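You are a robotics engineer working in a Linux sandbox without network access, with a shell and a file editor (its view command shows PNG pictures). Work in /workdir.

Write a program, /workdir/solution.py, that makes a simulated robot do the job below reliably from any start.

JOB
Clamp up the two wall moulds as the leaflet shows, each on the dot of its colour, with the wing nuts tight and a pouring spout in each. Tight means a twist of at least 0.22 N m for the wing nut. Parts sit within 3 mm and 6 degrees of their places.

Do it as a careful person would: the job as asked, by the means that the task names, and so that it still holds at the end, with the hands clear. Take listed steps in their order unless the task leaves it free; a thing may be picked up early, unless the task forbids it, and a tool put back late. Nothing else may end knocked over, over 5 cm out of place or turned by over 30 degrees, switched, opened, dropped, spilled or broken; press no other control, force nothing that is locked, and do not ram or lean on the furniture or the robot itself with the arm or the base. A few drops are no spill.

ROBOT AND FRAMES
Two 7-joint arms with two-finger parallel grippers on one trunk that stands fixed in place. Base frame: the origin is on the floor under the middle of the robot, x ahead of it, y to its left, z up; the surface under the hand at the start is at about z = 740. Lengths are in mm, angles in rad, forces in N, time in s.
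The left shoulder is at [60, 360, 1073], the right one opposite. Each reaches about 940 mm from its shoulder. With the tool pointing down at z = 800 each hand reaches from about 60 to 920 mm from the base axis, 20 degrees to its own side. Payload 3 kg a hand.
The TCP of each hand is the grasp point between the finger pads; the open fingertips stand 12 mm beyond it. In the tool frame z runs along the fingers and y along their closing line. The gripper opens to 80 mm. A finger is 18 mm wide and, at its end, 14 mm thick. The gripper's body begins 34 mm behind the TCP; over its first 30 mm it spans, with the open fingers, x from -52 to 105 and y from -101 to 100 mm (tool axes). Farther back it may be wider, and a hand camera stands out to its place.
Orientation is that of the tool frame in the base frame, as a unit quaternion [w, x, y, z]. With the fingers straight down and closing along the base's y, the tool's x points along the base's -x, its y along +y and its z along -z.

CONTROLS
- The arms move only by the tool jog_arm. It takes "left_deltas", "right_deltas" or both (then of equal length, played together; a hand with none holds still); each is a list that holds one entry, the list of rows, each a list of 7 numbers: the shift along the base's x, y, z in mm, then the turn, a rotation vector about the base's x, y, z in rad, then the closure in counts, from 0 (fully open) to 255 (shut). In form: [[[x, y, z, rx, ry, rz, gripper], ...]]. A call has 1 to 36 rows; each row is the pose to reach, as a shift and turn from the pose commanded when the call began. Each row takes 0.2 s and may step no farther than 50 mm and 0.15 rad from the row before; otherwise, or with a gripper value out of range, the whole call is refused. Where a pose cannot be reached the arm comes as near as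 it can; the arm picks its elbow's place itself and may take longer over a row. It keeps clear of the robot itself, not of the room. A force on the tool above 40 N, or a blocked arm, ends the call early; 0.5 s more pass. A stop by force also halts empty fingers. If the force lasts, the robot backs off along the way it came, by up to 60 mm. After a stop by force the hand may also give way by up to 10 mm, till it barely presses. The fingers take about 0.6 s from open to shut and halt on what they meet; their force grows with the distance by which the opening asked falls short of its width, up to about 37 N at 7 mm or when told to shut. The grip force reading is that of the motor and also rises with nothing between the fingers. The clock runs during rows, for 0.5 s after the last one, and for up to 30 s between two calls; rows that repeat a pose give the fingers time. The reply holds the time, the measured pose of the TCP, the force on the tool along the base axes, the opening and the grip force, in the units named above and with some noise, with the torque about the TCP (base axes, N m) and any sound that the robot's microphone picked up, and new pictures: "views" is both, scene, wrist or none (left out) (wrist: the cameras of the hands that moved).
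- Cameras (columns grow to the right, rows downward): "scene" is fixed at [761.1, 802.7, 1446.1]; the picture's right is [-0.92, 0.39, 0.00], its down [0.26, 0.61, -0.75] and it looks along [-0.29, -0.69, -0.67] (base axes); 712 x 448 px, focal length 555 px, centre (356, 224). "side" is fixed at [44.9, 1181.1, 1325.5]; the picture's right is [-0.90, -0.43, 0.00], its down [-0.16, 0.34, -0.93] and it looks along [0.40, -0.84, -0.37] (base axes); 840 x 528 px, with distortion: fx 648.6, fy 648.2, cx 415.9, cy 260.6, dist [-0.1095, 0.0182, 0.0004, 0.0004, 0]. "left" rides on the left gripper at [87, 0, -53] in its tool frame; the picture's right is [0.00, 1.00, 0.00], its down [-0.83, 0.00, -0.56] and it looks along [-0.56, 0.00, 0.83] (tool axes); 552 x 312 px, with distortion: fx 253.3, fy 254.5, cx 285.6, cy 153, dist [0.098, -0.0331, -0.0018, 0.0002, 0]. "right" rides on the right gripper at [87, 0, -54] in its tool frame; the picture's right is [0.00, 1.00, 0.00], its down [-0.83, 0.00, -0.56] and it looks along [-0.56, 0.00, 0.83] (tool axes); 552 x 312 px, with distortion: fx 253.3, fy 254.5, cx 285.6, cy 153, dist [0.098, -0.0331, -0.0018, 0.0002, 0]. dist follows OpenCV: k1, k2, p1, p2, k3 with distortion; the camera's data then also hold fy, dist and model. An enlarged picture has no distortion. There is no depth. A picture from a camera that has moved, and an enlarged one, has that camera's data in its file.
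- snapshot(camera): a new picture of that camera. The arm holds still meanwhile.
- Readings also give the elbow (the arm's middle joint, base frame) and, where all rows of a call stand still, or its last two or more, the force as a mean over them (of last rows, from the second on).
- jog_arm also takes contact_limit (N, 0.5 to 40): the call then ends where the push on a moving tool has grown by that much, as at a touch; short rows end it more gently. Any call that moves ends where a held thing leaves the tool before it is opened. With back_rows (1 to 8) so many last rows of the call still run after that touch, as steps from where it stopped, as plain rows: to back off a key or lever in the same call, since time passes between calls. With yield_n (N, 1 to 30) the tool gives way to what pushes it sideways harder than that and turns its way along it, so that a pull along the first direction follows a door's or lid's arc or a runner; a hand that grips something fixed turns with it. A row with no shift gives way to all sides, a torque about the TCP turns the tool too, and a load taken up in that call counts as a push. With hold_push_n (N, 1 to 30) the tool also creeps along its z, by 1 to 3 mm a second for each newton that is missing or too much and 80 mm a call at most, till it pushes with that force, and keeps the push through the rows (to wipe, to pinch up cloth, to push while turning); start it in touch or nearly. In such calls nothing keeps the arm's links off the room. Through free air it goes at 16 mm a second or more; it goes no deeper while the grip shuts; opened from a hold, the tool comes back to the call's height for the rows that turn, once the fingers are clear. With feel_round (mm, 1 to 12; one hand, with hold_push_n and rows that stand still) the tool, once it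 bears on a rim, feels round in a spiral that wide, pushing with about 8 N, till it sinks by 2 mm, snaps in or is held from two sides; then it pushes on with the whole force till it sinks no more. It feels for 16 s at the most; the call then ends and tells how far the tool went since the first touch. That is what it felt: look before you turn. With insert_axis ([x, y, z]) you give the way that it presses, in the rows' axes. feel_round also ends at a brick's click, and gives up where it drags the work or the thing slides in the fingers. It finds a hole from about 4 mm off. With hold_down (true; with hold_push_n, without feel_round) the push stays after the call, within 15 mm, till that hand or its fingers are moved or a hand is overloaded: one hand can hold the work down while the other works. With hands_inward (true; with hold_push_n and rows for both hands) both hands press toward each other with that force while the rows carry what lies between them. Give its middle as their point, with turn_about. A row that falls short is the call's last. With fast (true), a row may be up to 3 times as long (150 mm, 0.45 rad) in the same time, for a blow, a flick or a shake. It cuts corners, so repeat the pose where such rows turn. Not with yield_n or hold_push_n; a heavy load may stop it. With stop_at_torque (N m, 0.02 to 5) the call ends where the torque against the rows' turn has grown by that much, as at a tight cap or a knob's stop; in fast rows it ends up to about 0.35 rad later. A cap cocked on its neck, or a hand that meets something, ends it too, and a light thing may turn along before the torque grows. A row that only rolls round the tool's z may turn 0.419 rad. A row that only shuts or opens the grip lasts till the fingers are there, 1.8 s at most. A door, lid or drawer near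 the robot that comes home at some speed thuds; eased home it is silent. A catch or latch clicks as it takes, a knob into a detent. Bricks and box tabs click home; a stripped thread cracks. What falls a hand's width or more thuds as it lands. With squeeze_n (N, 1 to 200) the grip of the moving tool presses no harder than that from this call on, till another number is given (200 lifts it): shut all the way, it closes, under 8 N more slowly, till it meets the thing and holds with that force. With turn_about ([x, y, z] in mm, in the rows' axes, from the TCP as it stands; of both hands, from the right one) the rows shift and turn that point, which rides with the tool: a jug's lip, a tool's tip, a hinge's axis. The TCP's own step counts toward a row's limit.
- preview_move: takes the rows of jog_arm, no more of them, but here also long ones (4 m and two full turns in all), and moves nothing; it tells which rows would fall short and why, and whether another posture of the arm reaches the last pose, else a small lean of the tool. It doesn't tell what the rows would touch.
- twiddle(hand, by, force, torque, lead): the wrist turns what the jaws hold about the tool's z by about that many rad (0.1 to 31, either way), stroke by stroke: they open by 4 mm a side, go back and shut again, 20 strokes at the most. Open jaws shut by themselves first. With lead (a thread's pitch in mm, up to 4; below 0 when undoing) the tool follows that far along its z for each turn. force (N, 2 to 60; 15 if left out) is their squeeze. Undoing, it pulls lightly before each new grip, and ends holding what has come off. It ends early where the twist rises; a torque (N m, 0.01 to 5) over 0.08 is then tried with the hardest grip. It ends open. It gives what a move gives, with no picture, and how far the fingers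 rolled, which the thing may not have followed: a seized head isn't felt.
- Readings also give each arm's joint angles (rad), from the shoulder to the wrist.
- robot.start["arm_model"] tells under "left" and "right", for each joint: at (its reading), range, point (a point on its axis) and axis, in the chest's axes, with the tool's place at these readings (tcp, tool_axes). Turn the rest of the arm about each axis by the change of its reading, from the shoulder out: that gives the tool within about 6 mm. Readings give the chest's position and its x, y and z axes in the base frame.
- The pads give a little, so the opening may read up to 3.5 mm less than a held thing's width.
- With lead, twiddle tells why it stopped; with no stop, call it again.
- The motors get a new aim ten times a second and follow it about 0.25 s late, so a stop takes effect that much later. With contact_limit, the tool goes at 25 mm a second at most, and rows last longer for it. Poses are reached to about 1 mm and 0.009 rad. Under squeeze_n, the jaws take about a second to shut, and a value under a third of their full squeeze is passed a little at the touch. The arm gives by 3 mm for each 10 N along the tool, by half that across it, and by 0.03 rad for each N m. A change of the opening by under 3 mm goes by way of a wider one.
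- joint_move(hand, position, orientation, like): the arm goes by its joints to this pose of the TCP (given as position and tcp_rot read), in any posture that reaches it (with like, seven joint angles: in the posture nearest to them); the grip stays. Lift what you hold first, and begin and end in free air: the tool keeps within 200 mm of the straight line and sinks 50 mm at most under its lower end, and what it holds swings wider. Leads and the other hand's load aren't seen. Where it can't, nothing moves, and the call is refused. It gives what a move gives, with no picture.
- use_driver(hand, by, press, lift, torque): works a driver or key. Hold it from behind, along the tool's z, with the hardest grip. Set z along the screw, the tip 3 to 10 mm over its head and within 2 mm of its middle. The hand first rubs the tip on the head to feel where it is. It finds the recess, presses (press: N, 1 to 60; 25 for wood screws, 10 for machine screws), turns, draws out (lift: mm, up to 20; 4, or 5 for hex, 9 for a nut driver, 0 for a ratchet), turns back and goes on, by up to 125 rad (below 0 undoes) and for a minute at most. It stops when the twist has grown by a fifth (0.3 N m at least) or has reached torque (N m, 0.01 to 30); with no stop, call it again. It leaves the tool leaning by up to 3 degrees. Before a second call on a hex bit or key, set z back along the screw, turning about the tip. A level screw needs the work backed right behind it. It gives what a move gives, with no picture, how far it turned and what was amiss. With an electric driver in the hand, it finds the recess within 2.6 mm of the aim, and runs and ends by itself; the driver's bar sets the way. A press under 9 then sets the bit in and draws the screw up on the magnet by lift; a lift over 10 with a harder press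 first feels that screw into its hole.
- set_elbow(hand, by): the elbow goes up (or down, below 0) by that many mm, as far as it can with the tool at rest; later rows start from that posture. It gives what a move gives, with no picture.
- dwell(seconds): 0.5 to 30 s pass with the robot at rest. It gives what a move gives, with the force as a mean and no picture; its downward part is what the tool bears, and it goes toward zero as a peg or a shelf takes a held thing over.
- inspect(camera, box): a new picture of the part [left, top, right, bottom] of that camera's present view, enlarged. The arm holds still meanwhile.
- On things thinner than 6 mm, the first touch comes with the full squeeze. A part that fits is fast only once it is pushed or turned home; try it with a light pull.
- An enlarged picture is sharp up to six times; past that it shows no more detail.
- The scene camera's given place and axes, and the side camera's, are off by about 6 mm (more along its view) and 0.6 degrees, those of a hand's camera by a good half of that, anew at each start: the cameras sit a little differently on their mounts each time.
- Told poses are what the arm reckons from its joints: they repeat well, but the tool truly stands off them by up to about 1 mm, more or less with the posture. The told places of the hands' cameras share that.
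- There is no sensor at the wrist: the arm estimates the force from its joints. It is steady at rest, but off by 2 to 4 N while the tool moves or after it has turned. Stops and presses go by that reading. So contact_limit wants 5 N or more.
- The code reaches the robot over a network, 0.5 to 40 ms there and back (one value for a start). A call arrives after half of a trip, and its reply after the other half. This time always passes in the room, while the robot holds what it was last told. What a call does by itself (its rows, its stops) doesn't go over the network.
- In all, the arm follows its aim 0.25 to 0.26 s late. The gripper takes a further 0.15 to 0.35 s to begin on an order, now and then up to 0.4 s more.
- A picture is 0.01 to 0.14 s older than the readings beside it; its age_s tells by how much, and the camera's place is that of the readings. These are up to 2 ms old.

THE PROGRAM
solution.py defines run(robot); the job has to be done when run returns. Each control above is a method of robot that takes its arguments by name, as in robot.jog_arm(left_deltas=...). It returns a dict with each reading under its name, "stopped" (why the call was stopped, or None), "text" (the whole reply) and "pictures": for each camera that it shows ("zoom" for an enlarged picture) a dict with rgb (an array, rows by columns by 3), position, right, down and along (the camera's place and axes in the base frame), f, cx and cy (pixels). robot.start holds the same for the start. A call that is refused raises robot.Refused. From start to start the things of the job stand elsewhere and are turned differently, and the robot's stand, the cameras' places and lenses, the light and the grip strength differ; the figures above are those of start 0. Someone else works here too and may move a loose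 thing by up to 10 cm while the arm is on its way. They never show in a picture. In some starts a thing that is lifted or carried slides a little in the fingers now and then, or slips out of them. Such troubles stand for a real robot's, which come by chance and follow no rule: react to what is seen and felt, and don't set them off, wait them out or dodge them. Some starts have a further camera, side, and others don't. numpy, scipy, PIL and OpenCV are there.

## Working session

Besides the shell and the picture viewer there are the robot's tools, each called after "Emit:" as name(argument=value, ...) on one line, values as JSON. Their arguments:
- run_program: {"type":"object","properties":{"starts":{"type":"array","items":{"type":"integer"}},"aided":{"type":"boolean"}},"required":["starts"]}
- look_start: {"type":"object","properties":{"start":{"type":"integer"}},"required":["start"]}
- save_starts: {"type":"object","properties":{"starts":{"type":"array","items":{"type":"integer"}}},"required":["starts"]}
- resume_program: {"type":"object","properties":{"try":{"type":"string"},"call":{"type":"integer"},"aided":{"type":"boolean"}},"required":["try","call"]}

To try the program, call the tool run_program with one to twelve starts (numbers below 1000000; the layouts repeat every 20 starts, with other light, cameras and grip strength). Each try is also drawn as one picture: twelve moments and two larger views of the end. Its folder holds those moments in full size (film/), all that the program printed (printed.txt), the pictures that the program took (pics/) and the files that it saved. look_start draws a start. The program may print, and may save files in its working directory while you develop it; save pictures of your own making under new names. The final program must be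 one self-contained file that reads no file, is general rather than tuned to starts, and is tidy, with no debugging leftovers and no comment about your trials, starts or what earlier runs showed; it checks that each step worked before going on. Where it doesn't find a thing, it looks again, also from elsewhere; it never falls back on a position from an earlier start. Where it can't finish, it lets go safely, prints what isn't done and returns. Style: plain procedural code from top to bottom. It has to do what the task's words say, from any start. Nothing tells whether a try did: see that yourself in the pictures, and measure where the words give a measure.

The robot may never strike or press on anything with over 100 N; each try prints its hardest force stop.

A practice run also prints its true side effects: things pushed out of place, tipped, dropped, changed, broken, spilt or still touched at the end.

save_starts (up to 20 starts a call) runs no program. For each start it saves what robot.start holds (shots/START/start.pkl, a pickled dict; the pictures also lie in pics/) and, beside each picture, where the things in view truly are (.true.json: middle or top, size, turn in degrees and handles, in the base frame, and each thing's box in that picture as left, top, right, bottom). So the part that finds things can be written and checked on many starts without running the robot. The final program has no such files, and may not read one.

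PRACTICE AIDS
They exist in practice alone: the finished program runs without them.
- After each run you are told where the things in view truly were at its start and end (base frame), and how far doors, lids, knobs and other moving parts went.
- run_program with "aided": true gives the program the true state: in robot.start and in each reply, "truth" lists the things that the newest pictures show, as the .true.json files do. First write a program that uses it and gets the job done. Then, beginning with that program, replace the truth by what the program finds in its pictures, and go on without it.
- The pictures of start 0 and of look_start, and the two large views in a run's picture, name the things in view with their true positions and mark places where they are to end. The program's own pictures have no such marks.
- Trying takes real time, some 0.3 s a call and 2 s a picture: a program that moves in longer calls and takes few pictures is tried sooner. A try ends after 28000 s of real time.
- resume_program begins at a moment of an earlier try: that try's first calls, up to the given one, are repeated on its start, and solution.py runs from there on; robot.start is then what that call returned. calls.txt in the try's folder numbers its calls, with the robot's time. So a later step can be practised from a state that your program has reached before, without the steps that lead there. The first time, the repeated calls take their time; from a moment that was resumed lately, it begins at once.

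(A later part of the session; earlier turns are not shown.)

```bash
cd /workdir && cat src/j_hands.py src/k_nuts.py src/z_run.py exp/dev3.py exp/e9.py tools/build.sh
```

```text
# ---------------------------------------------------------------- picking up and putting down

# How far each kind of part goes down from where it first meets its pins, keys, studs or hole.
ENTRIES = {"keyed": 7.0, "holed": 5.0, "bar": 22.0, "nut": 4.0, "spout": 20.0}


def corners_of(name, pose):
    return apply(pose, shape_of(name)["corners"])


def above(hand, tool):
    return shift(z=max(55, -cruise_room(hand, [tool])[0])) @ tool


def drawn_back(tool):
    return shift(*25 * way_out(tool)) @ tool


def rise(hand):
    back = drawn_back(state["aim"][hand])
    return move(hand, back, above(hand, back), stride=14, free=False)


def feel(hand, target, limit=8.0, pace=1.0):
    """Goes toward the target in short rows till something is touched, and tells whether it was."""
    start = state["aim"][hand]
    count = int(min(norm((target - start)[:3, 3]) / pace + 1, 36))
    return bool(send(hand, between(hand, start, target, np.arange(1, count + 1) / count), contact_limit=limit)["stopped"])


def last_look(hand, name):
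    """Makes sure that a thing under the hand still lies where it did."""
    pose, shape = state["poses"][name], assembly() if name == "plate" else shape_of(name)
    views = [picture(hand, corners_of(name, pose), 20)]
    found = best_fit(shape, [[pose]], views, all_but(name, *state["placed"]), spread=3, leeway=(3, 3, 3, 0.1, 0.1, 0.1))
    if not accept(name, [found], 0.42):
        raise Trouble(f"the {name} is no longer where it was")


def reach_for(hand, name, grasp, gap):
    """Brings the fingers to just above their place on a thing, and gives that place."""
    travel(hand, above(hand, drawn_back(state["poses"][name] @ grasp)))
    grip(hand, gap)
    last_look(hand, name)
    move(hand, drawn_back(state["poses"][name] @ grasp), stride=14)
    last_look(hand, name)
    move(hand, drawn_back(state["poses"][name] @ grasp))
    return state["poses"][name] @ grasp


def take_hold(hand, name, grasp, width, gap):
    tool = reach_for(hand, name, grasp, gap)
    if feel(hand, tool, 9, 2.5) and norm((tool_pose(hand) - tool)[:3, 3]) > 3:
        raise Trouble(f"the fingers met something on their way round the {name}")
    grip(hand, 0, squeeze_n=25 if "spout" in name else 200)
    if not fills(hand, width):
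        grip(hand, gap)
        raise Trouble(f"the fingers did not close on the {name}")


def fills(hand, width):
    return max(width - 4.5, 0.8) < reading(hand, "opening") < width + 2.5


def measure_seat(hand):
    """Sees how the part sits in the fingers now."""
    name, seat, width = state["held"][hand]
    if not fills(hand, width):
        raise Trouble(f"the {name} has slipped from the fingers")
    views = [picture(hand, corners_of(name, tool_pose(hand) @ seat), 25)]
    shape, tool = shape_of(name), views[0]["tool"]
    slid = [[tool @ turn(y=pitch) @ shift(x, 0, z) @ seat for x in (-7, 0, 7) for z in (-3, 0, 3, 6)]
            for pitch in np.linspace(-0.5, 0.5, 11)]
    pose, hits = max((best_fit(shape, groups, views, spread=4.5) for groups in ([[tool @ seat]], slid)), key=merit)
    if hits.mean() < 0.35:
        raise Trouble(f"the {name} is not to be seen in the fingers")
    state["held"][hand] = name, inv(tool) @ pose, width


def held_grasp(hand):
    _, seat, width = state["held"][hand]
    return inv(seat)[None], np.array([width]), 0


def pick(hand, name, number):
    grasp, width, _ = (values[number] for values in GRASPS[kind_of(name)])
    gap = rate((state["poses"][name] @ grasp)[None], width[None], obstacles(name))[1][0]
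    take_hold(hand, name, grasp, width, gap)
    seat = inv(tool_pose(hand)) @ state["poses"].pop(name)
    state["held"][hand] = name, seat, width
    rise(hand)
    measure_seat(hand)


def hover(hand, pose, lift):
    """Brings the held part to a pose, lifted by a vector, and gives the opening with which to let go there."""
    maps = obstacles()
    for stage in ("above", "near", "there"):
        costs, gaps = grasp_costs(pose[None], held_grasp(hand), maps)
        if np.isinf(costs[HANDS.index(hand)]).all():
            raise Trouble(f"the {state['held'][hand][0]} sits badly in the fingers")
        tool = shift(*lift) @ pose @ inv(state["held"][hand][1])
        if stage == "above":
            travel(hand, above(hand, shift(z=-25) @ tool))
        elif move(hand, tool, stride=12)["stopped"]:
            raise Trouble(f"the {hand} hand was stopped ({state['reading']['stopped']})")
        if stage != "there":
            measure_seat(hand)
    return gaps[0, 0]


def let_go(hand, gap):
    name, seat, _ = state["held"].pop(hand)
    state["poses"][name] = tool_pose(hand) @ seat
    grip(hand, gap)
    rise(hand)


def set_down(hand, poses, onward):
    """Puts the held part down at the cheapest of the poses, and sees how it lies."""
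    name = state["held"][hand][0]
    costs = grasp_costs(poses, held_grasp(hand), obstacles())[0][HANDS.index(hand), :, 0] + onward
    if np.isinf(costs).all():
        raise Trouble(f"the {name} cannot be put down as it sits in the fingers")
    pose = poses[costs.argmin()]
    gap = hover(hand, pose, 10 * UP)
    feel(hand, shift(z=-4) @ pose @ inv(state["held"][hand][1]), 6)
    let_go(hand, gap)
    look_again(name)


def put_in(hand, goal):
    """Lowers the held part into its place on the plate, feeling for the way; gives the opening to let go with."""
    name, seat, width = state["held"][hand]
    entry = next(depth for word, depth in ENTRIES.items() if word in name)
    sight_plate(hand, state["poses"]["plate"] @ goal @ inv(seat), goal, 150 if name == "bar" else 70)
    for offset in ((0, 0), (0, 0), (1.3, 0), (-1.3, 0), (0, 1.3), (0, -1.3)):
        place = state["poses"]["plate"] @ shift(*offset) @ goal
        gap = hover(hand, place, (entry + 5) * place[:3, 2])
        start, home = state["aim"][hand], place @ inv(state["held"][hand][1])
        for _ in range(2):
            touched = feel(hand, shift(*-6 * place[:3, 2]) @ home)
            short = (tool_pose(hand) - home)[:3, 3] @ place[:3, 2]
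            if touched and fills(hand, width) and -4.5 < short < 1.5:
                return gap
            if short > entry - 3 or short < 0:
                break
        move(hand, start, stride=6)
    raise Trouble(f"the {name} does not go into its place")


def check_placed(name, goal):
    """Counts the part as placed if it is seen in its place."""
    views = look_again(name)
    accept("plate", [fit(assembly(), state["poses"]["plate"], views, things([name]), (3, 2, 1, 0.6))], 0.3)
    off = inv(state["poses"]["plate"] @ goal) @ state["poses"][name]
    corners = shape_of(name)["corners"]
    if norm(apply(off @ turn(z=-yaw_of(off) * ("spout" in name)), corners) - corners).max() > 3:
        raise Trouble(f"the {name} does not sit in its place")
    state["placed"][name] = goal


def drag(name, poses, costs):
    """Slides a part to the cheapest of the poses with the shut fingertips on its top, or the plate by its middle stud."""
    pose, maps = state["poses"][name], obstacles(name, *state["placed"] if name == "plate" else ())
    middle = middle_of(name, pose)
    turns = np.array([turn(z=yaw) @ turn(y=pitch) @ DOWN for yaw in circle(24) for pitch in np.linspace(-0.75, 0.75, 11)])
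    if name == "plate":
        tools = shift(*apply(pose, [0, 0, STUD_TOP + 4 if "bar" in state["placed"] else 62])) @ turns
    else:
        top = height_at(widened(height_map(things([name])), 8), middle)
        tips = apply_all(turns, box(-9.7, 9.7, 0, 0, 12.4, 12.4))
        lowest = [tip[tip[:, 2] < tip[:, 2].min() + 1].mean(0) for tip in tips]
        tools = np.array([shift(*middle[:2], top) @ shift(*-tip) @ tool for tip, tool in zip(lowest, turns)])
    ways = np.array([middle_of(name, end) - middle for end in poses]) * [1, 1, 0]
    costs, widths = costs + norm(ways) / 30, np.zeros(len(tools))
    start, order = rate(tools, widths, maps)[0], np.argsort(costs)[:12]
    totals = np.array([start + rate(shift(*ways[k]) @ tools, widths, maps)[0] + costs[k] for k in order])
    if np.isinf(totals).all():
        raise Trouble(f"the {name} cannot be got at")
    best, hand, number = np.unravel_index(totals.argmin(), totals.shape)
    hand, way, grasp = HANDS[hand], ways[order[best]], inv(pose) @ tools[number]
    if name == "plate":
        take_hold(hand, name, grasp, 6, 24)
        feel(hand, shift(*way) @ state["aim"][hand], 25, 3)
        grip(hand, 24)
    else:
        reach_for(hand, name, grasp, 0)
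        legs = int(norm(way) / 25) + 1
        for leg in range(legs):
            if not feel(hand, shift(z=-35) @ state["aim"][hand], 7):
                break
            pressed = shift(z=-2) @ state["aim"][hand]
            move(hand, pressed, shift(*way / legs) @ pressed, shift(*way / legs + 9 * UP) @ pressed, stride=6, free=False)
    rise(hand)
    state["poses"][name] = poses[order[best]]


# ---------------------------------------------------------------- wing nuts

PITCH = 1.0


def nut_angle(hand, pose):
    """The wrist's angle for a tool or nut pose, as stud_tool counts it."""
    return wrap(yaw_of(pose @ DOWN) + SIDE[hand] * np.pi / 2)


def stroke(hand, name, angle, pace, **options):
    """Turns the held nut clockwise on its stud by the angle, following the thread."""
    plate, start = state["poses"]["plate"], state["aim"][hand]
    axis = shift(*start[:3, 3] - plate[:3, 3]) @ plate
    if hand in state["held"]:
        axis[:3, 3] = (start @ state["held"][hand][1])[:3, 3]
    angles = np.linspace(0, angle, int(angle / pace) + 2)[1:]
    return send(hand, [axis @ turn(z=-a) @ shift(z=-PITCH * a / (2 * np.pi)) @ inv(axis) @ start for a in angles], **options)


def watch_nut(hand, name):
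    """With the hand over a nut: measures where the plate is, and how the nut stands on its stud."""
    nut = state["placed"].pop(name)
    views = [picture(hand, apply(state["poses"]["plate"] @ nut, box(-40, 40, -40, 40, -10, 20)))]
    seen = accept("plate", [best_fit(assembly(), [[state["poses"]["plate"]]], views, things([name]), spread=4.5,
                                     leeway=(3, 3, 1, 0.003, 0.003, 0.05))], 0.25)
    stud = state["poses"]["plate"] @ shift(PLACES[name][0, 3], 0, nut[2, 3])
    groups = [[stud @ shift(z=z) @ turn(z=yaw) for yaw in circle(24, np.pi)] for z in (-1.5, 0, 1.5)]
    if not seen or not accept(name, [best_fit(SHAPES["nut"], groups, views, things(["plate"]), spread=1.5,
                                              leeway=(0.3, 0.3, 3, 0.02, 0.02, 0.3))], 0.35):
        raise Trouble(f"{name} is not to be seen on its stud")
    state["placed"][name] = inv(state["poses"]["plate"]) @ state["poses"][name]
    return state["placed"][name][2, 3]


def twist_reading(hand):
    return np.mean([call("dwell", seconds=0.5)[f"{hand}_ft_torque"][2] for _ in range(4)])


def start_nut(hand):
    """Gives the nut that is held on its stud its first half turn."""
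    name, seat, _ = state["held"][hand]
    stroke(hand, name, 3.1, 0.14, stop_at_torque=0.7)
    state["poses"][name] = tool_pose(hand) @ seat
    state["placed"][name] = inv(state["poses"]["plate"]) @ state["poses"][name]
    del state["held"][hand]
    grip(hand, NUT_GAP)


def screw(hand, name):
    for _ in range(18):
        height = watch_nut(hand, name)
        angle = wrap(nut_angle(hand, state["poses"][name]) - SWEEP + np.pi / 2, np.pi) + SWEEP - np.pi / 2
        tool = stud_tool(hand, state["poses"]["plate"], name, angle, max(height, BAR_TOP))
        roll_to(hand, tool)
        grip(hand, 0)
        room = min(angle + SWEEP, 3.1)
        log("NUT", name, round(height, 2), round(angle, 2), reading(hand, "opening"), reading(hand, "wrist_force"))
        if height > BAR_TOP + 1.3:
            stroke(hand, name, room, 0.39, stop_at_torque=0.7)
        else:
            T = []
            for k in range(int(room / 0.1)):
                stroke(hand, name, 0.0999, 0.1); T.append(reading(hand, "ft_torque")[2])
                if abs(T[-1]) > 0.85: break
            log("torques", np.array(T))
            if abs(T[-1]) > 0.85:
                a = twist_reading(hand); grip(hand, NUT_GAP); log("twist", a, twist_reading(hand))
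                rise(hand); state["tight"].add(name)
                return
        grip(hand, NUT_GAP)
    raise Trouble(f"{name} does not come tight")


def roll_to(hand, tool):
    """Takes the open fingers round the nut to the tool pose."""
    start = state["aim"][hand]
    angle = nut_angle(hand, start) - nut_angle(hand, tool)
    for part in (0.5, 0.5) if abs(angle) > 3.1 else (1,):
        angles = np.linspace(0, part * angle, int(abs(part * angle) / 0.39) + 2)[1:]
        send(hand, [state["aim"][hand] @ turn(z=a) for a in angles])
    move(hand, tool, stride=10)


# ---------------------------------------------------------------- the job

def begin(robot):
    state.update(robot=robot, reading=robot.start, poses={}, placed={}, held={}, calibrated=set(), tight=set())
    state["arms"] = {hand: arm_model(robot.start, hand) for hand in HANDS}
    state["lens"] = {hand: robot.start["pictures"][hand] for hand in HANDS}
    state["aim"] = {hand: tool_pose(hand) for hand in HANDS}
    state["mount"], state["gap"], state["landings"] = (dict.fromkeys(HANDS, value) for value in (MOUNT, 80.0, 1))


def to_do():
    return [name for name in PLACES if name not in (state["tight"] if "nut" in name else state["placed"])]


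def share_out():
    """Names like parts so that each goes to the place on its own side."""
    for kind in ("nut", "spout"):
        names = sorted(set(named(kind)) & set(loose()), key=lambda name: (state["poses"]["plate"] @ PLACES[name])[1, 3])
        state["poses"].update(zip(names, sorted((state["poses"][name] for name in names), key=lambda pose: pose[1, 3])))


def bring_plate_near():
    """Slides the plate to where all nuts can be turned, if it is not there, and tells whether it had to."""
    maps = obstacles("plate", *state["placed"])

    def costs(plates):
        return np.max([sweep_costs(plates, name, maps).min(0) for name in named("nut")], 0)

    if len(state["tight"]) == len(STUDS) or np.isfinite(costs([shift(x=3) @ state["poses"]["plate"]])):
        return False
    poses = slides("plate", maps)
    drag("plate", poses, costs(shift(x=9) @ poses))
    return True


def in_the_way(current):
    """A part that should be moved early: it lies on the plate, or the clamped moulds would shut it in."""
    plate = state["poses"]["plate"]
    for name in loose():
        before = [(shape_of(part), plate @ PLACES[part]) for part in itertools.takewhile(name.__ne__, PLACES)]
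        over = (np.abs(apply(inv(plate) @ state["poses"][name], skin_of(shape_of(name), 8)))[:, :2] < [140, 38]).all(1)
        near = norm((state["poses"][name] - plate)[:3, 3]) < 280
        if name != current and (over.any() or near and not graspable(name, obstacles(*loose(), more=before))
                                and graspable(name, obstacles(name))):
            return name
    return None


def fetch(name, direct=True):
    """Does one move toward holding a part as its place needs: picks it up, puts it down anew, or gets at it."""
    route = plan(name, direct)
    if route:
        hand, number, stops = route
        pick(hand, name, number)
        if stops:
            set_down(hand, *stops)
        return
    for other in loose() if not graspable(name, obstacles(name)) else ():
        if other != name and graspable(name, obstacles(name, other)) and graspable(other, obstacles(other)):
            return fetch(other, direct=False)
    maps = obstacles(name)
    poses = slides(name, maps)
    drag(name, poses, grasp_costs(shift(x=10) @ poses, GRASPS[kind_of(name)], maps)[0].min((0, 2))
         + grasp_costs(poses, GRASPS[kind_of(name)], maps)[0].min((0, 2)))
    look_again(name)


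def set_aside(hand):
    pairs = rests(state["held"][hand][0], obstacles(), every=True)
    set_down(hand, pairs[:, 0], 8 * norm((pairs[:, 0] - np.eye(4))[:, :3, 2]))


def advance(name):
    """Does the next thing that is needed to get the part into its place. Tells whether the table needs a new look."""
    for hand, (held, _, _) in list(state["held"].items()):
        costs = goal_costs(held, held_grasp(hand), obstacles())[0][HANDS.index(hand), :, 0]
        if held != name or np.isinf(costs).all():
            set_aside(hand)
            return False
        goal = goals(name)[costs.argmin()]
        gap = put_in(hand, goal)
        if "nut" in name:
            start_nut(hand)
            screw(hand, name)
        else:
            let_go(hand, gap)
            check_placed(name, goal)
        return False
    if missing([name]):
        raise Trouble(f"the {name} has not been found")
    if bring_plate_near():
        return True
    share_out()
    other = in_the_way(name)
    fetch(other or name, direct=other is None)
    return False


def run(robot):
    begin(robot)
    troubles, unsure = 0, True
    for _ in range(90):
        if not to_do() or troubles > 3:
            break
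        try:
            if unsure:
                survey()
            unsure = advance(to_do()[0])
        except (Trouble, robot.Refused) as trouble:
            print(f"Trouble: {trouble}")
            troubles, unsure = troubles + 1, True
            for hand, (_, _, width) in list(state["held"].items()):
                if not fills(hand, width):
                    del state["held"][hand]
    for hand in HANDS:
        travel(hand, PARK[hand])
    print(f"Not done: {', '.join(to_do())}" if to_do() else "Both moulds are clamped up.")

import pickle, time, builtins, sys
np.set_printoptions(precision=2, suppress=True, linewidth=200)
DEV = {"calls": 0, "t0": time.time(), "views": [], "truth": {}, "n": 0}
def show(pose): return f"{pose[:3,3].round(1)} yaw {np.degrees(yaw_of(pose)):.1f} tilt {np.degrees(tilt_of(pose)):.1f}"
def small(E): return f"{E[:3,3]} {np.degrees(rotvec(E)).round(1)}"
def log(*a):
    with open("dev.txt", "a") as f: builtins.print(f"[{DEV['calls']} {state['reading'].get('clock')} {time.time()-DEV['t0']:.0f}]", *a, file=f)
def print(*a): log("PRINT", *a); builtins.print(*a)
_call = call
def call(name, **k):
    r = _call(name, **k); DEV["calls"] += 1
    if r.get("truth"): DEV["last_truth"] = r["truth"]
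    x = [l for l in r["text"].split("\n") if not l.startswith(("left_", "right_", "chest", "left joints allow", "right joints allow", "clock", "stops so far"))]
    if x and name != "inspect": log("   reply:", " | ".join(x)[:110])
    return r
def truth_near(name, pose):
    key = "keyed" if "keyed" in name else "holed" if "holed" in name else kind_of(name); c = middle_of(name, pose)
    C = [t for t in DEV.get("last_truth", []) + state["robot"].start.get("truth", []) * (not state["placed"]) if key in t["name"] and "tilt" in t]
    if not C: return ""
    t = min(C, key=lambda t: norm(c - t["centre"]))
    return f"ERR {(c - t['centre']).round(1)} {wrap(np.degrees(yaw_of(pose)) - t['yaw'], 360 if key in ('keyed', 'plate') else 180):.1f} {np.degrees(tilt_of(pose)) - t['tilt']:.1f}"
def caller():
    f = sys._getframe(2)
    while f.f_code.co_name in ("look", "look_twice", "<listcomp>", "<genexpr>"): f = f.f_back
    return f.f_code.co_name
_picture = picture
def picture(hand, points, margin=6):
    v = _picture(hand, points, margin); DEV["view"] = v
    DEV["views"].append({"tag": caller(), "c": np.mean(points, 0), "opening": float(reading(hand, "opening")), "call": DEV["calls"], **{a: v[a] for a in ("hand", "rgb", "tool", "f", "centre")}})
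    return v
def draw(tag, shape, pose):
    v = DEV["view"]; im = v["rgb"].copy()
    for u in project(v, apply(pose, shape["points"][seen_edges(v, shape, pose)])): cv2.circle(im, tuple(np.round(u * 16).astype(int).tolist()), 8, (0, 255, 0), -1, cv2.LINE_AA, 4)
    cv2.imwrite(f"o{DEV['calls']:04d}_{tag.replace(' ', '_')}.jpg", im[..., ::-1])
_accept = accept
def accept(name, fits, least):
    ok = _accept(name, fits, least)
    if fits:
        b = max(fits, key=merit); log("accept" if ok else "REJECT", sys._getframe(1).f_code.co_name, name, show(b[0]), f"q {b[1].mean():.2f}/{len(b[1])}", truth_near(name, b[0]))
        draw(name, assembly() if name == "plate" else shape_of(name), b[0])
    return ok
def dump(): pickle.dump({"log": DEV["views"], "truth": state["robot"].start.get("truth"), "state": {k: v for k, v in state.items() if k not in ("robot", "reading")}}, open("log.pkl", "wb"))

def traced(fn, fmt=None):
    def g(*a, **k):
        log(">", fn.__name__, *[x for x in a if isinstance(x, (str, int, float, np.integer))])
        return fn(*a, **k)
    return g
for _n in "pick set_down put_in drag check_placed set_aside survey start_nut fetch".split(): globals()[_n] = traced(globals()[_n])
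_ms = measure_seat
def measure_seat(hand):
    old = state["held"][hand][1]; global best_fit; _b = best_fit; Q = []
    def best_fit(*a, **k): r = _b(*a, **k); Q.append(round(float(r[1].mean()), 2)); return r
    try: _ms(hand)
    finally:
        best_fit = _b
        name, seat, _ = state["held"][hand]
        log("seat", name, "change", small(seat @ inv(old)), "q", Q, "open", reading(hand, "opening")); draw("seat", shape_of(name), DEV["view"]["tool"] @ seat)
_feel = feel
def feel(hand, target, *a, **k):
    r = _feel(hand, target, *a, **k); log("feel", r, "left", (tool_pose(hand) - target)[:3, 3], "F", reading(hand, "wrist_force")); return r
_run = run
def run(robot):
    try: _run(robot)
    finally: dump(); print(round(time.time() - DEV["t0"]), "s")
cd /workdir; cat src/*.py exp/dev3.py exp/e9.py > solution.py; python -m pyflakes solution.py 2>/dev/null | head; python -c "import solution"
```

```bash
cd /workdir && grep -v "accept\|reply" runs/016_start6/dev.txt | cut -c1-220 | head -230
```

```text
[0 0.0 0] > survey
[95 161.0 244] REJECT find_small_parts nut 3 [ 554.2 -277.   752.7] yaw -89.5 tilt 113.7 q 0.25/260 ERR [  5.  -12.1  -1.4] -0.5 113.7
[99 168.9 257] > fetch pink keyed half
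[99 168.9 258] > pick left pink keyed half 106
[107 184.7 271] feel False left [ 0.57 -0.35  0.3 ] F [-0.3  0.8 -0.3]
[110 188.6 278] seat pink keyed half change [0.19 0.27 0.68] [ 0.1 -0.2  0.1] q [0.69, 0.69] open 54.7
[110 188.6 278] > put_in left
[117 198.6 296] seat pink keyed half change [-0.11  0.1   0.15] [ 0.   0.1 -0.2] q [0.69, 0.69] open 54.7
[119 201.2 301] seat pink keyed half change [-0.   -0.02  0.01] [-0.1  0.  -0. ] q [0.66, 0.66] open 54.7
[121 207.0 310] feel True left [ 0.09 -1.03  5.19] F [-0.2 -1.4  0.8]
[123 210.8 314] > check_placed pink keyed half
[127 217.1 322] > fetch blue keyed half
[127 217.1 322] > pick right blue keyed half 53
[135 233.1 335] feel False left [ 0.62 -0.01  0.2 ] F [ 1.  -0.5  0.4]
[138 237.3 342] seat blue keyed half change [ 0.96 -0.05  0.63] [ 0.2  0.3 -0.1] q [0.71, 0.72] open 54.7
[138 237.3 342] > put_in right
[144 244.4 353] seat blue keyed half change [ 0.02 -0.09 -0.1 ] [-0.2 -0.2  0. ] q [0.75, 0.75] open 54.7
[146 247.0 357] seat blue keyed half change [-0.03  0.03  0.02] [-0.   0.  -0.1] q [0.75, 0.76] open 54.7
[148 252.1 363] feel True left [-0.06  0.48  9.37] F [-0.4 -1.3 -1.7]
[149 254.2 366] feel True left [-0.16  0.48  5.57] F [-1.4  1.1  0. ]
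[151 257.9 368] > check_placed blue keyed half
[155 264.2 375] > fetch pink holed half
[155 264.2 376] > pick left pink holed half 1
[163 280.4 387] feel False left [ 0.01  0.26 -0.64] F [-0.7 -0.8  1.1]
[166 284.8 398] seat pink holed half change [0.37 0.34 0.23] [-0.1 -0.1  0.1] q [1.0, 1.0] open 54.9
[166 284.8 398] > put_in left
[172 293.6 417] seat pink holed half change [-0.04  0.03  0.04] [-0.1 -0.1 -0.1] q [0.96, 0.96] open 54.9
[174 295.8 421] seat pink holed half change [ 0.05  0.   -0.03] [-0.1 -0.  -0.1] q [0.94, 0.95] open 54.9
[176 300.9 430] feel True left [ 0.48 -0.38  6.25] F [-0.4 -0.5  0.1]
[178 304.6 433] > check_placed pink holed half
[182 310.9 442] > fetch blue holed half
[182 310.9 442] > pick right blue holed half 50
[190 328.8 457] feel False left [ 0.16 -0.22  0.23] F [-1.9  1.5 -2. ]
[193 333.0 466] seat blue holed half change [ 0.17  0.07 -0.02] [ 0.1  0.  -0. ] q [0.89, 0.89] open 54.9
[193 333.0 466] > put_in right
[199 338.9 479] seat blue holed half change [-0.02  0.03  0.05] [ 0.1 -0.   0. ] q [0.98, 0.98] open 54.9
[201 341.3 484] seat blue holed half change [-0.01 -0.01  0.03] [-0.1  0.1 -0. ] q [0.91, 0.91] open 54.9
[203 346.6 494] feel True left [-0.03  0.23  6.12] F [-2.2  0.   0.1]
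[205 350.6 499] > check_placed blue holed half
[209 356.9 510] > fetch bar
[209 356.9 510] > pick right bar 16
[217 373.9 528] feel False left [ 0.3   0.25 -0.19] F [-0.2 -0.8  1.8]
[220 378.3 539] seat bar change [-0.82 -0.83 -0.17] [-2.4  0.4 -0.1] q [0.82, 0.82] open 49.9
[220 378.3 539] > put_in right
[226 387.1 564] seat bar change [-0.17  0.07  0.09] [ 0.4 -0.   0. ] q [0.82, 0.82] open 49.9
[228 389.1 570] seat bar change [ 0.06  0.03 -0.03] [ 0.1 -0.  -0. ] q [0.83, 0.83] open 49.9
[230 393.3 582] feel True left [-0.38  0.19 27.44] F [-1.8 -1.9  0.1]
[233 395.7 590] seat bar change [-0.02 -0.01  0.02] [-0.1 -0.2 -0. ] q [0.84, 0.84] open 49.9
[235 397.9 596] seat bar change [ 0.19  0.79 -0.07] [3.8 0.  0. ] q [0.82, 0.82] open 49.9
[237 402.1 607] feel True left [ 0.15  0.42 28.11] F [ 1.6 -0.3  0. ]
[240 404.5 614] seat bar change [-0.16 -0.03  0.01] [-0.2 -0.  -0. ] q [0.81, 0.82] open 49.9
[242 406.6 619] seat bar change [-0.01 -0.05  0.09] [-0.5  0.1 -0. ] q [0.77, 0.77] open 49.9
[244 412.8 635] feel True left [-0.57  0.19 15.31] F [-2.4  0.1  0.6]
[245 415.8 643] feel True left [-0.77  0.49  6.91] F [-0.9  0.3 -1.2]
[247 419.8 648] > check_placed bar
[251 426.1 658] > fetch nut 1
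[251 426.1 663] > pick right nut 1 132
[259 447.0 685] feel False left [-0.05  0.02  0.6 ] F [ 0.4 -0.6 -2.2]
[262 451.6 692] seat nut 1 change [ 0.37  0.27 -0.63] [-1.  -0.3 -1.2] q [0.86, 0.88] open 34.7
[262 451.6 692] > set_down right
[264 455.0 698] seat nut 1 change [0.03 0.05 0.02] [ 0.3 -0.1 -0.2] q [0.87, 0.87] open 34.7
[266 458.2 705] seat nut 1 change [-0.1   0.03  0.15] [ 0.1 -0.5  1. ] q [0.89, 0.89] open 34.7
[268 463.0 712] feel True left [ 0.55 -0.39  4.15] F [1.9 0.8 0.3]
[275 477.4 729] > fetch nut 1
[275 477.4 733] > pick right nut 1 276
[282 491.7 746] feel False left [ 0.24  0.01 -0.2 ] F [0.8 0.1 1. ]
[285 495.9 752] seat nut 1 change [-0.08  0.03 -0.78] [ 2.5 -0.3  0.6] q [0.83, 0.84] open 34.7
[285 495.9 752] > set_down right
[287 501.9 761] seat nut 1 change [-0.2  -0.06  0.12] [-0.4  0.  -0.6] q [0.84, 0.87] open 34.7
[289 505.2 768] seat nut 1 change [ 0.21  0.05 -0.16] [0.4 0.2 1.1] q [0.84, 0.84] open 34.7
[291 509.6 773] feel True left [ 0.66 -0.11  4.52] F [-0.8  1.3  1.9]
[298 523.7 789] > fetch nut 1
[298 523.7 790] > pick right nut 1 24
[305 536.3 802] feel False left [ 0.04 -0.17 -0.  ] F [-1.1 -0.5 -0.3]
[308 540.4 810] seat nut 1 change [ 0.12  0.05 -0.83] [0.1 0.2 0.1] q [0.91, 0.91] open 15.3
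[308 540.4 810] > put_in right
[314 548.5 824] seat nut 1 change [-0.09 -0.03  0.05] [-0.2 -0.1  0.1] q [0.91, 0.92] open 15.3
[316 550.6 828] seat nut 1 change [ 0.26  0.   -0.16] [ 0.   0.1 -0. ] q [0.91, 0.91] open 15.3
[318 554.6 833] feel True left [ 0.05 -0.14  6.65] F [-0.3  0.1 -1. ]
[318 554.6 833] > start_nut right
[325 567.5 860] NUT nut 1 67.6 1.62 15.3 [ 0.3 -1.4  0.7]
[332 577.2 876] NUT nut 1 66.17 1.75 15.3 [0.9 1.6 0.8]
[339 586.9 887] NUT nut 1 65.85 1.8 15.3 [-0.8  0.7 -0.8]
[346 596.2 898] NUT nut 1 65.47 1.84 15.3 [-0.2  2.  -0.6]
[353 606.9 910] NUT nut 1 65.11 1.89 15.3 [ 0.4 -0.8  1.3]
[359 613.8 920] NUT nut 1 64.33 -1.2 15.3 [2.2 1.3 0.9]
[366 622.6 930] NUT nut 1 64.38 1.25 15.3 [-1.5 -1.5 -0.5]
[373 631.8 943] NUT nut 1 64.28 1.3 15.3 [-4.7 -0.6  0.9]
[380 641.3 956] NUT nut 1 64.58 1.36 15.3 [-0.5 -1.9 -1.1]
[387 650.9 969] NUT nut 1 63.17 1.71 15.3 [0.9 0.1 0.5]
[418 673.4 1027] torques [-0.05  0.02  0.05 -0.09 -0.06  0.15  0.07  0.07  0.15  0.04  0.    0.01  0.03  0.11 -0.04  0.14  0.09 -0.01  0.01  0.07  0.02  0.    0.08  0.07 -0.06 -0.08  0.15 -0.08 -0.02  0.06  0.03]
[424 681.1 1040] NUT nut 1 63.17 1.79 15.3 [-0.3  0.5  1.6]
[455 703.6 1135] torques [-0.05 -0.08 -0.17  0.07 -0.01 -0.04 -0.1   0.04 -0.02  0.03 -0.1  -0.07 -0.12 -0.01 -0.11 -0.03 -0.06 -0.01 -0.05  0.01  0.04 -0.02 -0.04  0.05  0.03 -0.07 -0.02  0.05 -0.04 -0.02 -0.04]
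[461 710.8 1150] NUT nut 1 61.87 1.85 15.3 [ 0.6 -1.6  2. ]
[492 734.1 1209] torques [ 0.07  0.1   0.03  0.01 -0.01  0.    0.03 -0.02  0.1   0.1  -0.05  0.19 -0.03  0.08 -0.02  0.01  0.02  0.08 -0.04  0.04  0.04  0.07  0.08  0.03  0.08  0.01  0.05 -0.05  0.   -0.06 -0.08]
[497 740.0 1215] NUT nut 1 61.33 -0.99 15.3 [1.8 4.2 0.9]
[506 746.6 1227] torques [ 0.06 -0.03  0.06 -0.08 -0.07  0.01 -0.11  0.1   0.08]
[512 753.8 1234] NUT nut 1 62.91 1.66 15.3 [ 0.4 -0.2  2.2]
[531 767.6 1257] torques [ 0.05 -0.03  0.02  0.02  0.08  0.13  0.04  0.08  0.22  0.25  0.33  0.33  0.32  0.48  0.6   0.66  0.68  0.66  0.89]
[540 777.2 1267] twist 0.6125 0.005
[541 779.8 1269] > fetch nut 2
[541 779.8 1269] > pick left nut 2 24
[549 796.8 1281] feel False left [0.4  0.05 0.5 ] F [-0.6 -0.1  0. ]
[552 800.5 1285] seat nut 2 change [ 0.39  0.07 -0.68] [ 0.4 -0.  -0.4] q [0.89, 0.89] open 15.3
[552 800.5 1285] > put_in left
[558 808.6 1295] seat nut 2 change [ 0.04 -0.01 -0.07] [-0.1  0.   0. ] q [0.85, 0.85] open 15.3
[560 810.6 1298] seat nut 2 change [-0.05 -0.01  0.03] [-0.3 -0.   0.2] q [0.82, 0.82] open 15.3
[562 814.6 1301] feel True left [-0.37 -0.15  9.31] F [-0.6  0.3  2.2]
[565 817.1 1305] seat nut 2 change [-0.06  0.    0.02] [ 0.3  0.2 -0.4] q [0.79, 0.8] open 15.3
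[567 819.1 1308] seat nut 2 change [ 0.08 -0.02 -0.03] [-0.2 -0.1  0.1] q [0.82, 0.82] open 15.3
[569 823.6 1312] feel True left [-0.5   0.23  5.53] F [-1.  -0.5  1.4]
[569 823.6 1312] > start_nut left
[576 836.0 1326] NUT nut 2 68.07 1.59 15.3 [ 0.9  2.9 -0.6]
[583 845.8 1336] NUT nut 2 68.44 1.69 15.3 [ 0.3 -0.7  0. ]
[590 855.9 1347] NUT nut 2 66.16 1.79 15.3 [-1.3  2.8  0.4]
[596 863.4 1355] NUT nut 2 67.0 -1.19 15.3 [-1.7  0.7 -0.4]
[603 872.0 1364] NUT nut 2 67.27 1.24 15.3 [0.9 0.6 1.4]
[610 881.4 1375] NUT nut 2 66.33 1.64 15.3 [-1.7  1.1  0.5]
[617 891.1 1386] NUT nut 2 65.37 1.69 15.3 [ 2.1  0.7 -1.3]
[624 900.7 1397] NUT nut 2 65.43 1.8 15.3 [-2.9  1.6  0.7]
[631 910.5 1409] NUT nut 2 64.18 1.9 15.3 [0.6 1.  0.9]
[637 917.6 1418] NUT nut 2 65.26 -1.16 15.3 [-0.8 -1.1 -1.3]
[644 925.3 1427] NUT nut 2 63.94 1.23 15.3 [0.3 2.3 0.7]
[651 935.0 1440] NUT nut 2 63.17 1.64 15.3 [ 0.2  1.5 -0.3]
[682 957.5 1504] torques [ 0.01  0.05  0.1  -0.01  0.09  0.06  0.01  0.    0.02 -0.1  -0.04  0.03 -0.14  0.05 -0.09 -0.13 -0.1   0.06  0.01 -0.08  0.11  0.   -0.05 -0.08 -0.12 -0.12  0.    0.05 -0.01 -0.05  0.04]
[688 964.8 1516] NUT nut 2 62.24 1.74 15.3 [ 0.   1.3 -1.2]
[719 987.3 1581] torques [ 0.02  0.06 -0.03  0.08  0.09  0.06 -0.01  0.04  0.07  0.19  0.03  0.08 -0.06  0.04 -0.1  -0.01 -0.07 -0.09 -0.02 -0.14 -0.02  0.07  0.   -0.09 -0.1  -0.24 -0.06  0.02 -0.04 -0.01  0.11]
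[724 991.6 1587] NUT nut 2 61.56 -1.13 15.3 [-0.1 -0.2  1. ]
[731 996.7 1597] torques [-0.14 -0.03 -0.05  0.12 -0.13 -0.16 -0.2 ]
[737 1003.4 1603] NUT nut 2 62.22 1.68 15.3 [ 1.   1.8 -0.1]
[761 1021.3 1640] torques [ 0.02  0.03 -0.07  0.05 -0.17  0.13  0.01 -0.06  0.    0.01  0.32  0.17  0.23  0.25  0.29  0.31  0.43  0.52  0.49  0.55  0.58  0.77  0.61  0.96]
[770 1030.6 1651] twist 0.6875 -0.0675
[771 1033.2 1653] > fetch nut 3
[771 1033.2 1679] > pick right nut 3 388
[779 1076.2 1706] feel False left [0.13 0.07 0.68] F [-0.8 -0.2  0.5]
[782 1080.7 1711] seat nut 3 change [ 0.61  0.   -0.55] [-0.9 -0.6 -0.7] q [0.87, 0.87] open 34.7
[782 1080.7 1711] > set_down right
[785 1092.7 1723] seat nut 3 change [ 0.15 -0.01 -0.06] [-0. -0. -0.] q [0.85, 0.85] open 34.7
[787 1095.5 1726] seat nut 3 change [ 0.27 -0.03 -0.22] [-0.3 -0.5 -0.1] q [0.79, 0.81] open 34.7
[789 1100.1 1730] feel True left [-0.03  0.43  4.63] F [-0.7 -0.2  3.4]
[796 1114.5 1747] > fetch nut 3
[796 1114.5 1780] > pick right nut 3 816
[804 1161.1 1809] feel False left [ 0.43  0.16 -0.11] F [1.6 1.7 1.5]
[807 1165.3 1815] seat nut 3 change [ 0.69 -0.33  0.48] [-1.1 -0.8 -1.7] q [0.82, 0.83] open 33.7
[807 1165.3 1815] > set_down right
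[809 1171.8 1822] seat nut 3 change [ 0.42  0.1  -0.22] [ 0.6 -0.6  0. ] q [0.79, 0.8] open 33.7
[811 1175.1 1827] seat nut 3 change [-0.1  -0.04  0.08] [-0.2 -0.1 -0.2] q [0.62, 0.76] open 33.7
[813 1180.2 1833] feel True left [0.35 0.35 3.71] F [-0.5  1.  -0.1]
[819 1190.0 1843] > fetch nut 3
[819 1190.0 1844] > pick right nut 3 0
[826 1205.2 1855] feel False left [ 0.41 -0.56 -0.  ] F [-0.5 -0.8 -1.2]
[829 1209.0 1860] seat nut 3 change [-0.21  0.12 -0.71] [ 0.2  0.5 -0.5] q [0.89, 0.9] open 15.3
[829 1209.0 1860] > put_in right
[835 1215.8 1871] seat nut 3 change [-0.14 -0.    0.12] [-0.2 -0.3  0.1] q [0.89, 0.89] open 15.3
[837 1218.0 1874] seat nut 3 change [ 0.19  0.06 -0.12] [-0.   0.1  0.2] q [0.9, 0.9] open 15.3
[839 1221.8 1879] feel True left [ 0.09 -0.05 11.12] F [-2.2  0.  -1.7]
[842 1224.1 1884] seat nut 3 change [-0.21 -0.05  0.13] [ 0.  -0.1 -0.1] q [0.91, 0.91] open 15.3
[844 1226.1 1888] seat nut 3 change [ 0.23  0.05 -0.14] [-0.1  0.1  0.1] q [0.91, 0.92] open 15.3
[846 1229.9 1894] feel True left [ 0.61 -0.45  7.14] F [-0.4 -2.8 -0.2]
[846 1229.9 1894] > start_nut right
[853 1242.3 1914] NUT nut 3 67.76 1.63 15.3 [-0.8 -0.4 -0.7]
[860 1251.4 1924] NUT nut 3 67.03 1.68 15.3 [1.8 0.8 1.1]
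[867 1260.8 1935] NUT nut 3 67.12 1.73 15.3 [-2.9  0.   1.9]
[874 1270.7 1947] NUT nut 3 66.65 1.79 15.3 [-0.8  1.6 -2.7]
[881 1280.7 1958] NUT nut 3 65.69 1.85 15.3 [0.8 1.1 0.2]
[887 1288.2 1968] NUT nut 3 65.59 -1.23 15.3 [-0.5  3.1  1.3]
[894 1296.6 1977] NUT nut 3 65.28 1.25 15.3 [-4.  -0.1 -0.4]
[901 1305.8 1987] NUT nut 3 63.7 1.33 15.3 [ 1.1 -2.  -2. ]
[908 1315.8 1999] NUT nut 3 63.55 1.38 15.3 [-1.9  1.9  1.4]
[915 1325.8 2012] NUT nut 3 63.85 1.45 15.3 [ 1.7 -0.6  0.3]
[922 1334.7 2022] NUT nut 3 62.44 1.5 15.3 [ 0.2  0.6 -2.5]
[953 1357.2 2070] torques [ 0.09  0.01  0.11  0.01  0.19  0.15  0.15  0.11 -0.02  0.03  0.18  0.09  0.03  0.11  0.05  0.12 -0.02  0.01  0.09  0.12  0.09  0.05  0.06  0.04  0.13  0.06  0.1   0.01  0.    0.02  0.06]
[959 1364.5 2078] NUT nut 3 62.41 1.59 15.3 [0.  0.2 0.4]
[990 1387.3 2128] torques [ 0.03  0.14  0.18  0.06  0.08  0.06 -0.1   0.07  0.09 -0.04  0.11  0.09  0.04  0.    0.06  0.13 -0.02  0.02  0.11  0.06  0.07  0.13  0.06 -0.04  0.11  0.09  0.1   0.08  0.22  0.12  0.05]
[995 1392.1 2135] NUT nut 3 61.49 -1.23 15.3 [ 1.3 -1.4  1.4]
[1001 1396.4 2143] torques [ 0.1   0.16 -0.07  0.05  0.01  0.04]
[1007 1403.7 2152] NUT nut 3 62.53 1.71 15.3 [-0.5  0.  -0.3]
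[1027 1418.3 2186] torques [ 0.11  0.01  0.04  0.12 -0.01  0.21  0.15  0.17  0.31  0.26  0.31  0.45  0.47  0.52  0.6   0.7   0.68  0.73  0.83  0.95]
[1036 1428.0 2199] twist 0.6375 0.05500000000000001
[1037 1430.6 2201] > fetch spout 1
[1037 1430.6 2202] > pick left spout 1 0
[1045 1448.2 2215] feel False left [-0.24  0.12  0.1 ] F [-2.2  0.7  0.1]
[1048 1452.4 2220] seat spout 1 change [ 0.25  0.42 -0.23] [ 0.9 -0.2  0.1] q [0.97, 0.98] open 29.3
[1048 1452.4 2221] > put_in left
[1054 1460.6 2233] seat spout 1 change [ 0.09  0.01 -0.05] [ 0.2  0.1 -0.3] q [0.9, 0.91] open 29.3
[1056 1462.9 2237] seat spout 1 change [ 0.04  0.   -0.03] [-0.1  0.  -0.1] q [0.89, 0.89] open 29.3
[1058 1471.2 2247] feel True left [ 0.29 -0.35  5.93] F [-0.6 -0.8 -0.2]
[1060 1474.9 2250] > check_placed spout 1
[1064 1480.3 2256] > fetch spout 2
[1064 1480.3 2258] > pick right spout 2 144
[1072 1499.7 2274] feel False left [ 0.26 -0.05  0.6 ] F [-4.3 -1.   0.8]
[1075 1504.0 2281] seat spout 2 change [-0.17 -0.28 -0.03] [-0.4 -0.2 -0. ] q [0.91, 0.91] open 29.3
[1075 1504.0 2281] > put_in right
[1081 1511.7 2295] seat spout 2 change [ 0.08  0.01 -0.03] [ 0.   0.1 -0. ] q [0.97, 0.97] open 29.3
[1083 1513.7 2299] seat spout 2 change [ 0.13 -0.01 -0.07] [-0.   0.1  0. ] q [0.97, 0.98] open 29.3
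[1085 1522.9 2311] feel True left [0.37 0.23 6.87] F [ 1.5  1.2 -0.5]
[1087 1526.7 2316] > check_placed spout 2
[1094 1540.9 2328] PRINT Both moulds are clamped up.
[1094 1540.9 2328] PRINT 2328 s
```

```bash
cd /workdir && for s in 0 9 11; do echo == $s; grep -n "PRINT\|reply\|> survey" runs/016_start$s/dev.txt | cut -c1-200 | tail -14; done; ls runs/016_start9 | head -30; tail -22 runs/016_start9/calls.txt | cut -c1-250
```

```text
== 0
65:[181 304.1 402]    reply: the right forearm leant on something, up to 43 N | hardest press of base, trunk or arm so far: 49 N | stopped 
66:[181 304.1 402] PRINT Trouble: the right hand was stopped on its way (stopped in row 11 (right hand): the arm was blocked (forearm on something outside); the commanded pose is now the measured one)
67:[181 304.1 402] > survey
68:[182 305.8 403]    reply: hardest press of base, trunk or arm so far: 49 N
69:[184 307.9 405]    reply: hardest press of base, trunk or arm so far: 49 N
70:[186 309.8 408]    reply: hardest press of base, trunk or arm so far: 49 N
71:[188 312.5 410]    reply: hardest press of base, trunk or arm so far: 49 N
72:[190 314.1 413]    reply: hardest press of base, trunk or arm so far: 49 N
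73:[192 316.0 416]    reply: hardest press of base, trunk or arm so far: 49 N
74:[194 320.2 420]    reply: the right forearm leant on something, up to 149 N | hardest press of base, trunk or arm so far: 137 N | stoppe
75:[194 320.2 420] PRINT Trouble: the right hand was stopped on its way (stopped in row 11 (right hand): the arm was blocked; the commanded pose is now the measured one)
76:[195 321.9 421]    reply: the right forearm leant on something, up to 37 N | hardest press of base, trunk or arm so far: 137 N
77:[196 323.5 422]    reply: the right forearm leant on something, up to 45 N | hardest press of base, trunk or arm so far: 137 N | stopped
78:[196 323.5 422] PRINT 422 s
== 9
33:[124 204.1 284]    reply: the right forearm leant on something, up to 129 N | hardest press of base, trunk or arm so far: 124 N | stoppe
34:[124 204.1 284] PRINT Trouble: the right hand was stopped on its way (stopped in row 10 (right hand): the arm was blocked; the commanded pose is now the measured one)
35:[124 204.1 284] > survey
36:[125 205.7 286]    reply: hardest press of base, trunk or arm so far: 124 N
37:[127 207.8 288]    reply: hardest press of base, trunk or arm so far: 124 N
38:[129 209.7 290]    reply: hardest press of base, trunk or arm so far: 124 N
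39:[131 212.3 293]    reply: hardest press of base, trunk or arm so far: 124 N
40:[133 214.0 296]    reply: hardest press of base, trunk or arm so far: 124 N
41:[135 215.9 299]    reply: hardest press of base, trunk or arm so far: 124 N
42:[137 220.1 302]    reply: the right forearm leant on something, up to 172 N | hardest press of base, trunk or arm so far: 163 N | stoppe
43:[137 220.1 302] PRINT Trouble: the right hand was stopped on its way (stopped in row 10 (right hand): the arm was blocked (forearm on something outside); the commanded pose is now the measured one)
44:[138 221.1 303]    reply: hardest press of base, trunk or arm so far: 163 N
45:[139 222.6 304]    reply: the right forearm leant on something, up to 63 N | hardest press of base, trunk or arm so far: 163 N | stopped
46:[139 222.6 304] PRINT 304 s
== 11
106:[250 425.7 554]    reply: hardest press of base, trunk or arm so far: 42 N
107:[251 427.7 557]    reply: hardest press of base, trunk or arm so far: 42 N
108:[253 429.9 560]    reply: hardest press of base, trunk or arm so far: 42 N
109:[255 431.5 563]    reply: hardest press of base, trunk or arm so far: 42 N
118:[257 437.3 574]    reply: hardest press of base, trunk or arm so far: 42 N
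119:[259 439.5 578]    reply: hardest press of base, trunk or arm so far: 42 N
121:[261 443.7 585]    reply: hardest press of base, trunk or arm so far: 42 N
122:[263 445.9 590]    reply: hardest press of base, trunk or arm so far: 42 N
126:[265 451.4 597]    reply: hardest press of base, trunk or arm so far: 42 N
127:[266 455.2 600]    reply: the right forearm leant on something, up to 55 N | hardest press of base, trunk or arm so far: 50 N | stopped 
128:[266 455.2 600] PRINT Trouble: the right hand was stopped on its way (stopped in row 5 (right hand): the arm was blocked (forearm on something outside); the commanded pose is now the measured one)
129:[267 456.9 602]    reply: the right forearm leant on something, up to 47 N | hardest press of base, trunk or arm so far: 50 N
130:[268 458.3 604]    reply: the right forearm leant on something, up to 52 N | hardest press of base, trunk or arm so far: 50 N | stopped 
131:[268 458.3 604] PRINT 604 s
calls.txt
dev.txt
film
film.png
log.pkl
o0020_board.jpg
o0020_leaflet.jpg
o0020_plate.jpg
o0034_plate.jpg
o0050_board.jpg
o0050_leaflet.jpg
o0050_plate.jpg
o0056_pink_keyed_half.jpg
o0060_pink_holed_half.jpg
o0065_blue_keyed_half.jpg
o0069_blue_holed_half.jpg
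o0074_bar.jpg
o0078_spout_1.jpg
o0082_spout_2.jpg
o0087_nut_1.jpg
o0091_nut_2.jpg
o0095_nut_3.jpg
o0098_nut_2.jpg
pics
printed.txt
solution.py
118 196.5 s jog_arm
119 196.5 s inspect
120 198.2 s jog_arm
121 198.2 s inspect
122 200.1 s jog_arm
123 200.1 s inspect
124 204.1 s jog_arm
125 205.7 s jog_arm
126 205.8 s inspect
127 207.8 s jog_arm
128 207.8 s inspect
129 209.7 s jog_arm
130 209.7 s inspect
131 212.3 s jog_arm
132 212.4 s inspect
133 214.0 s jog_arm
134 214.0 s inspect
135 215.9 s jog_arm
136 215.9 s inspect
137 220.1 s jog_arm
138 221.1 s jog_arm
139 222.6 s jog_arm
```

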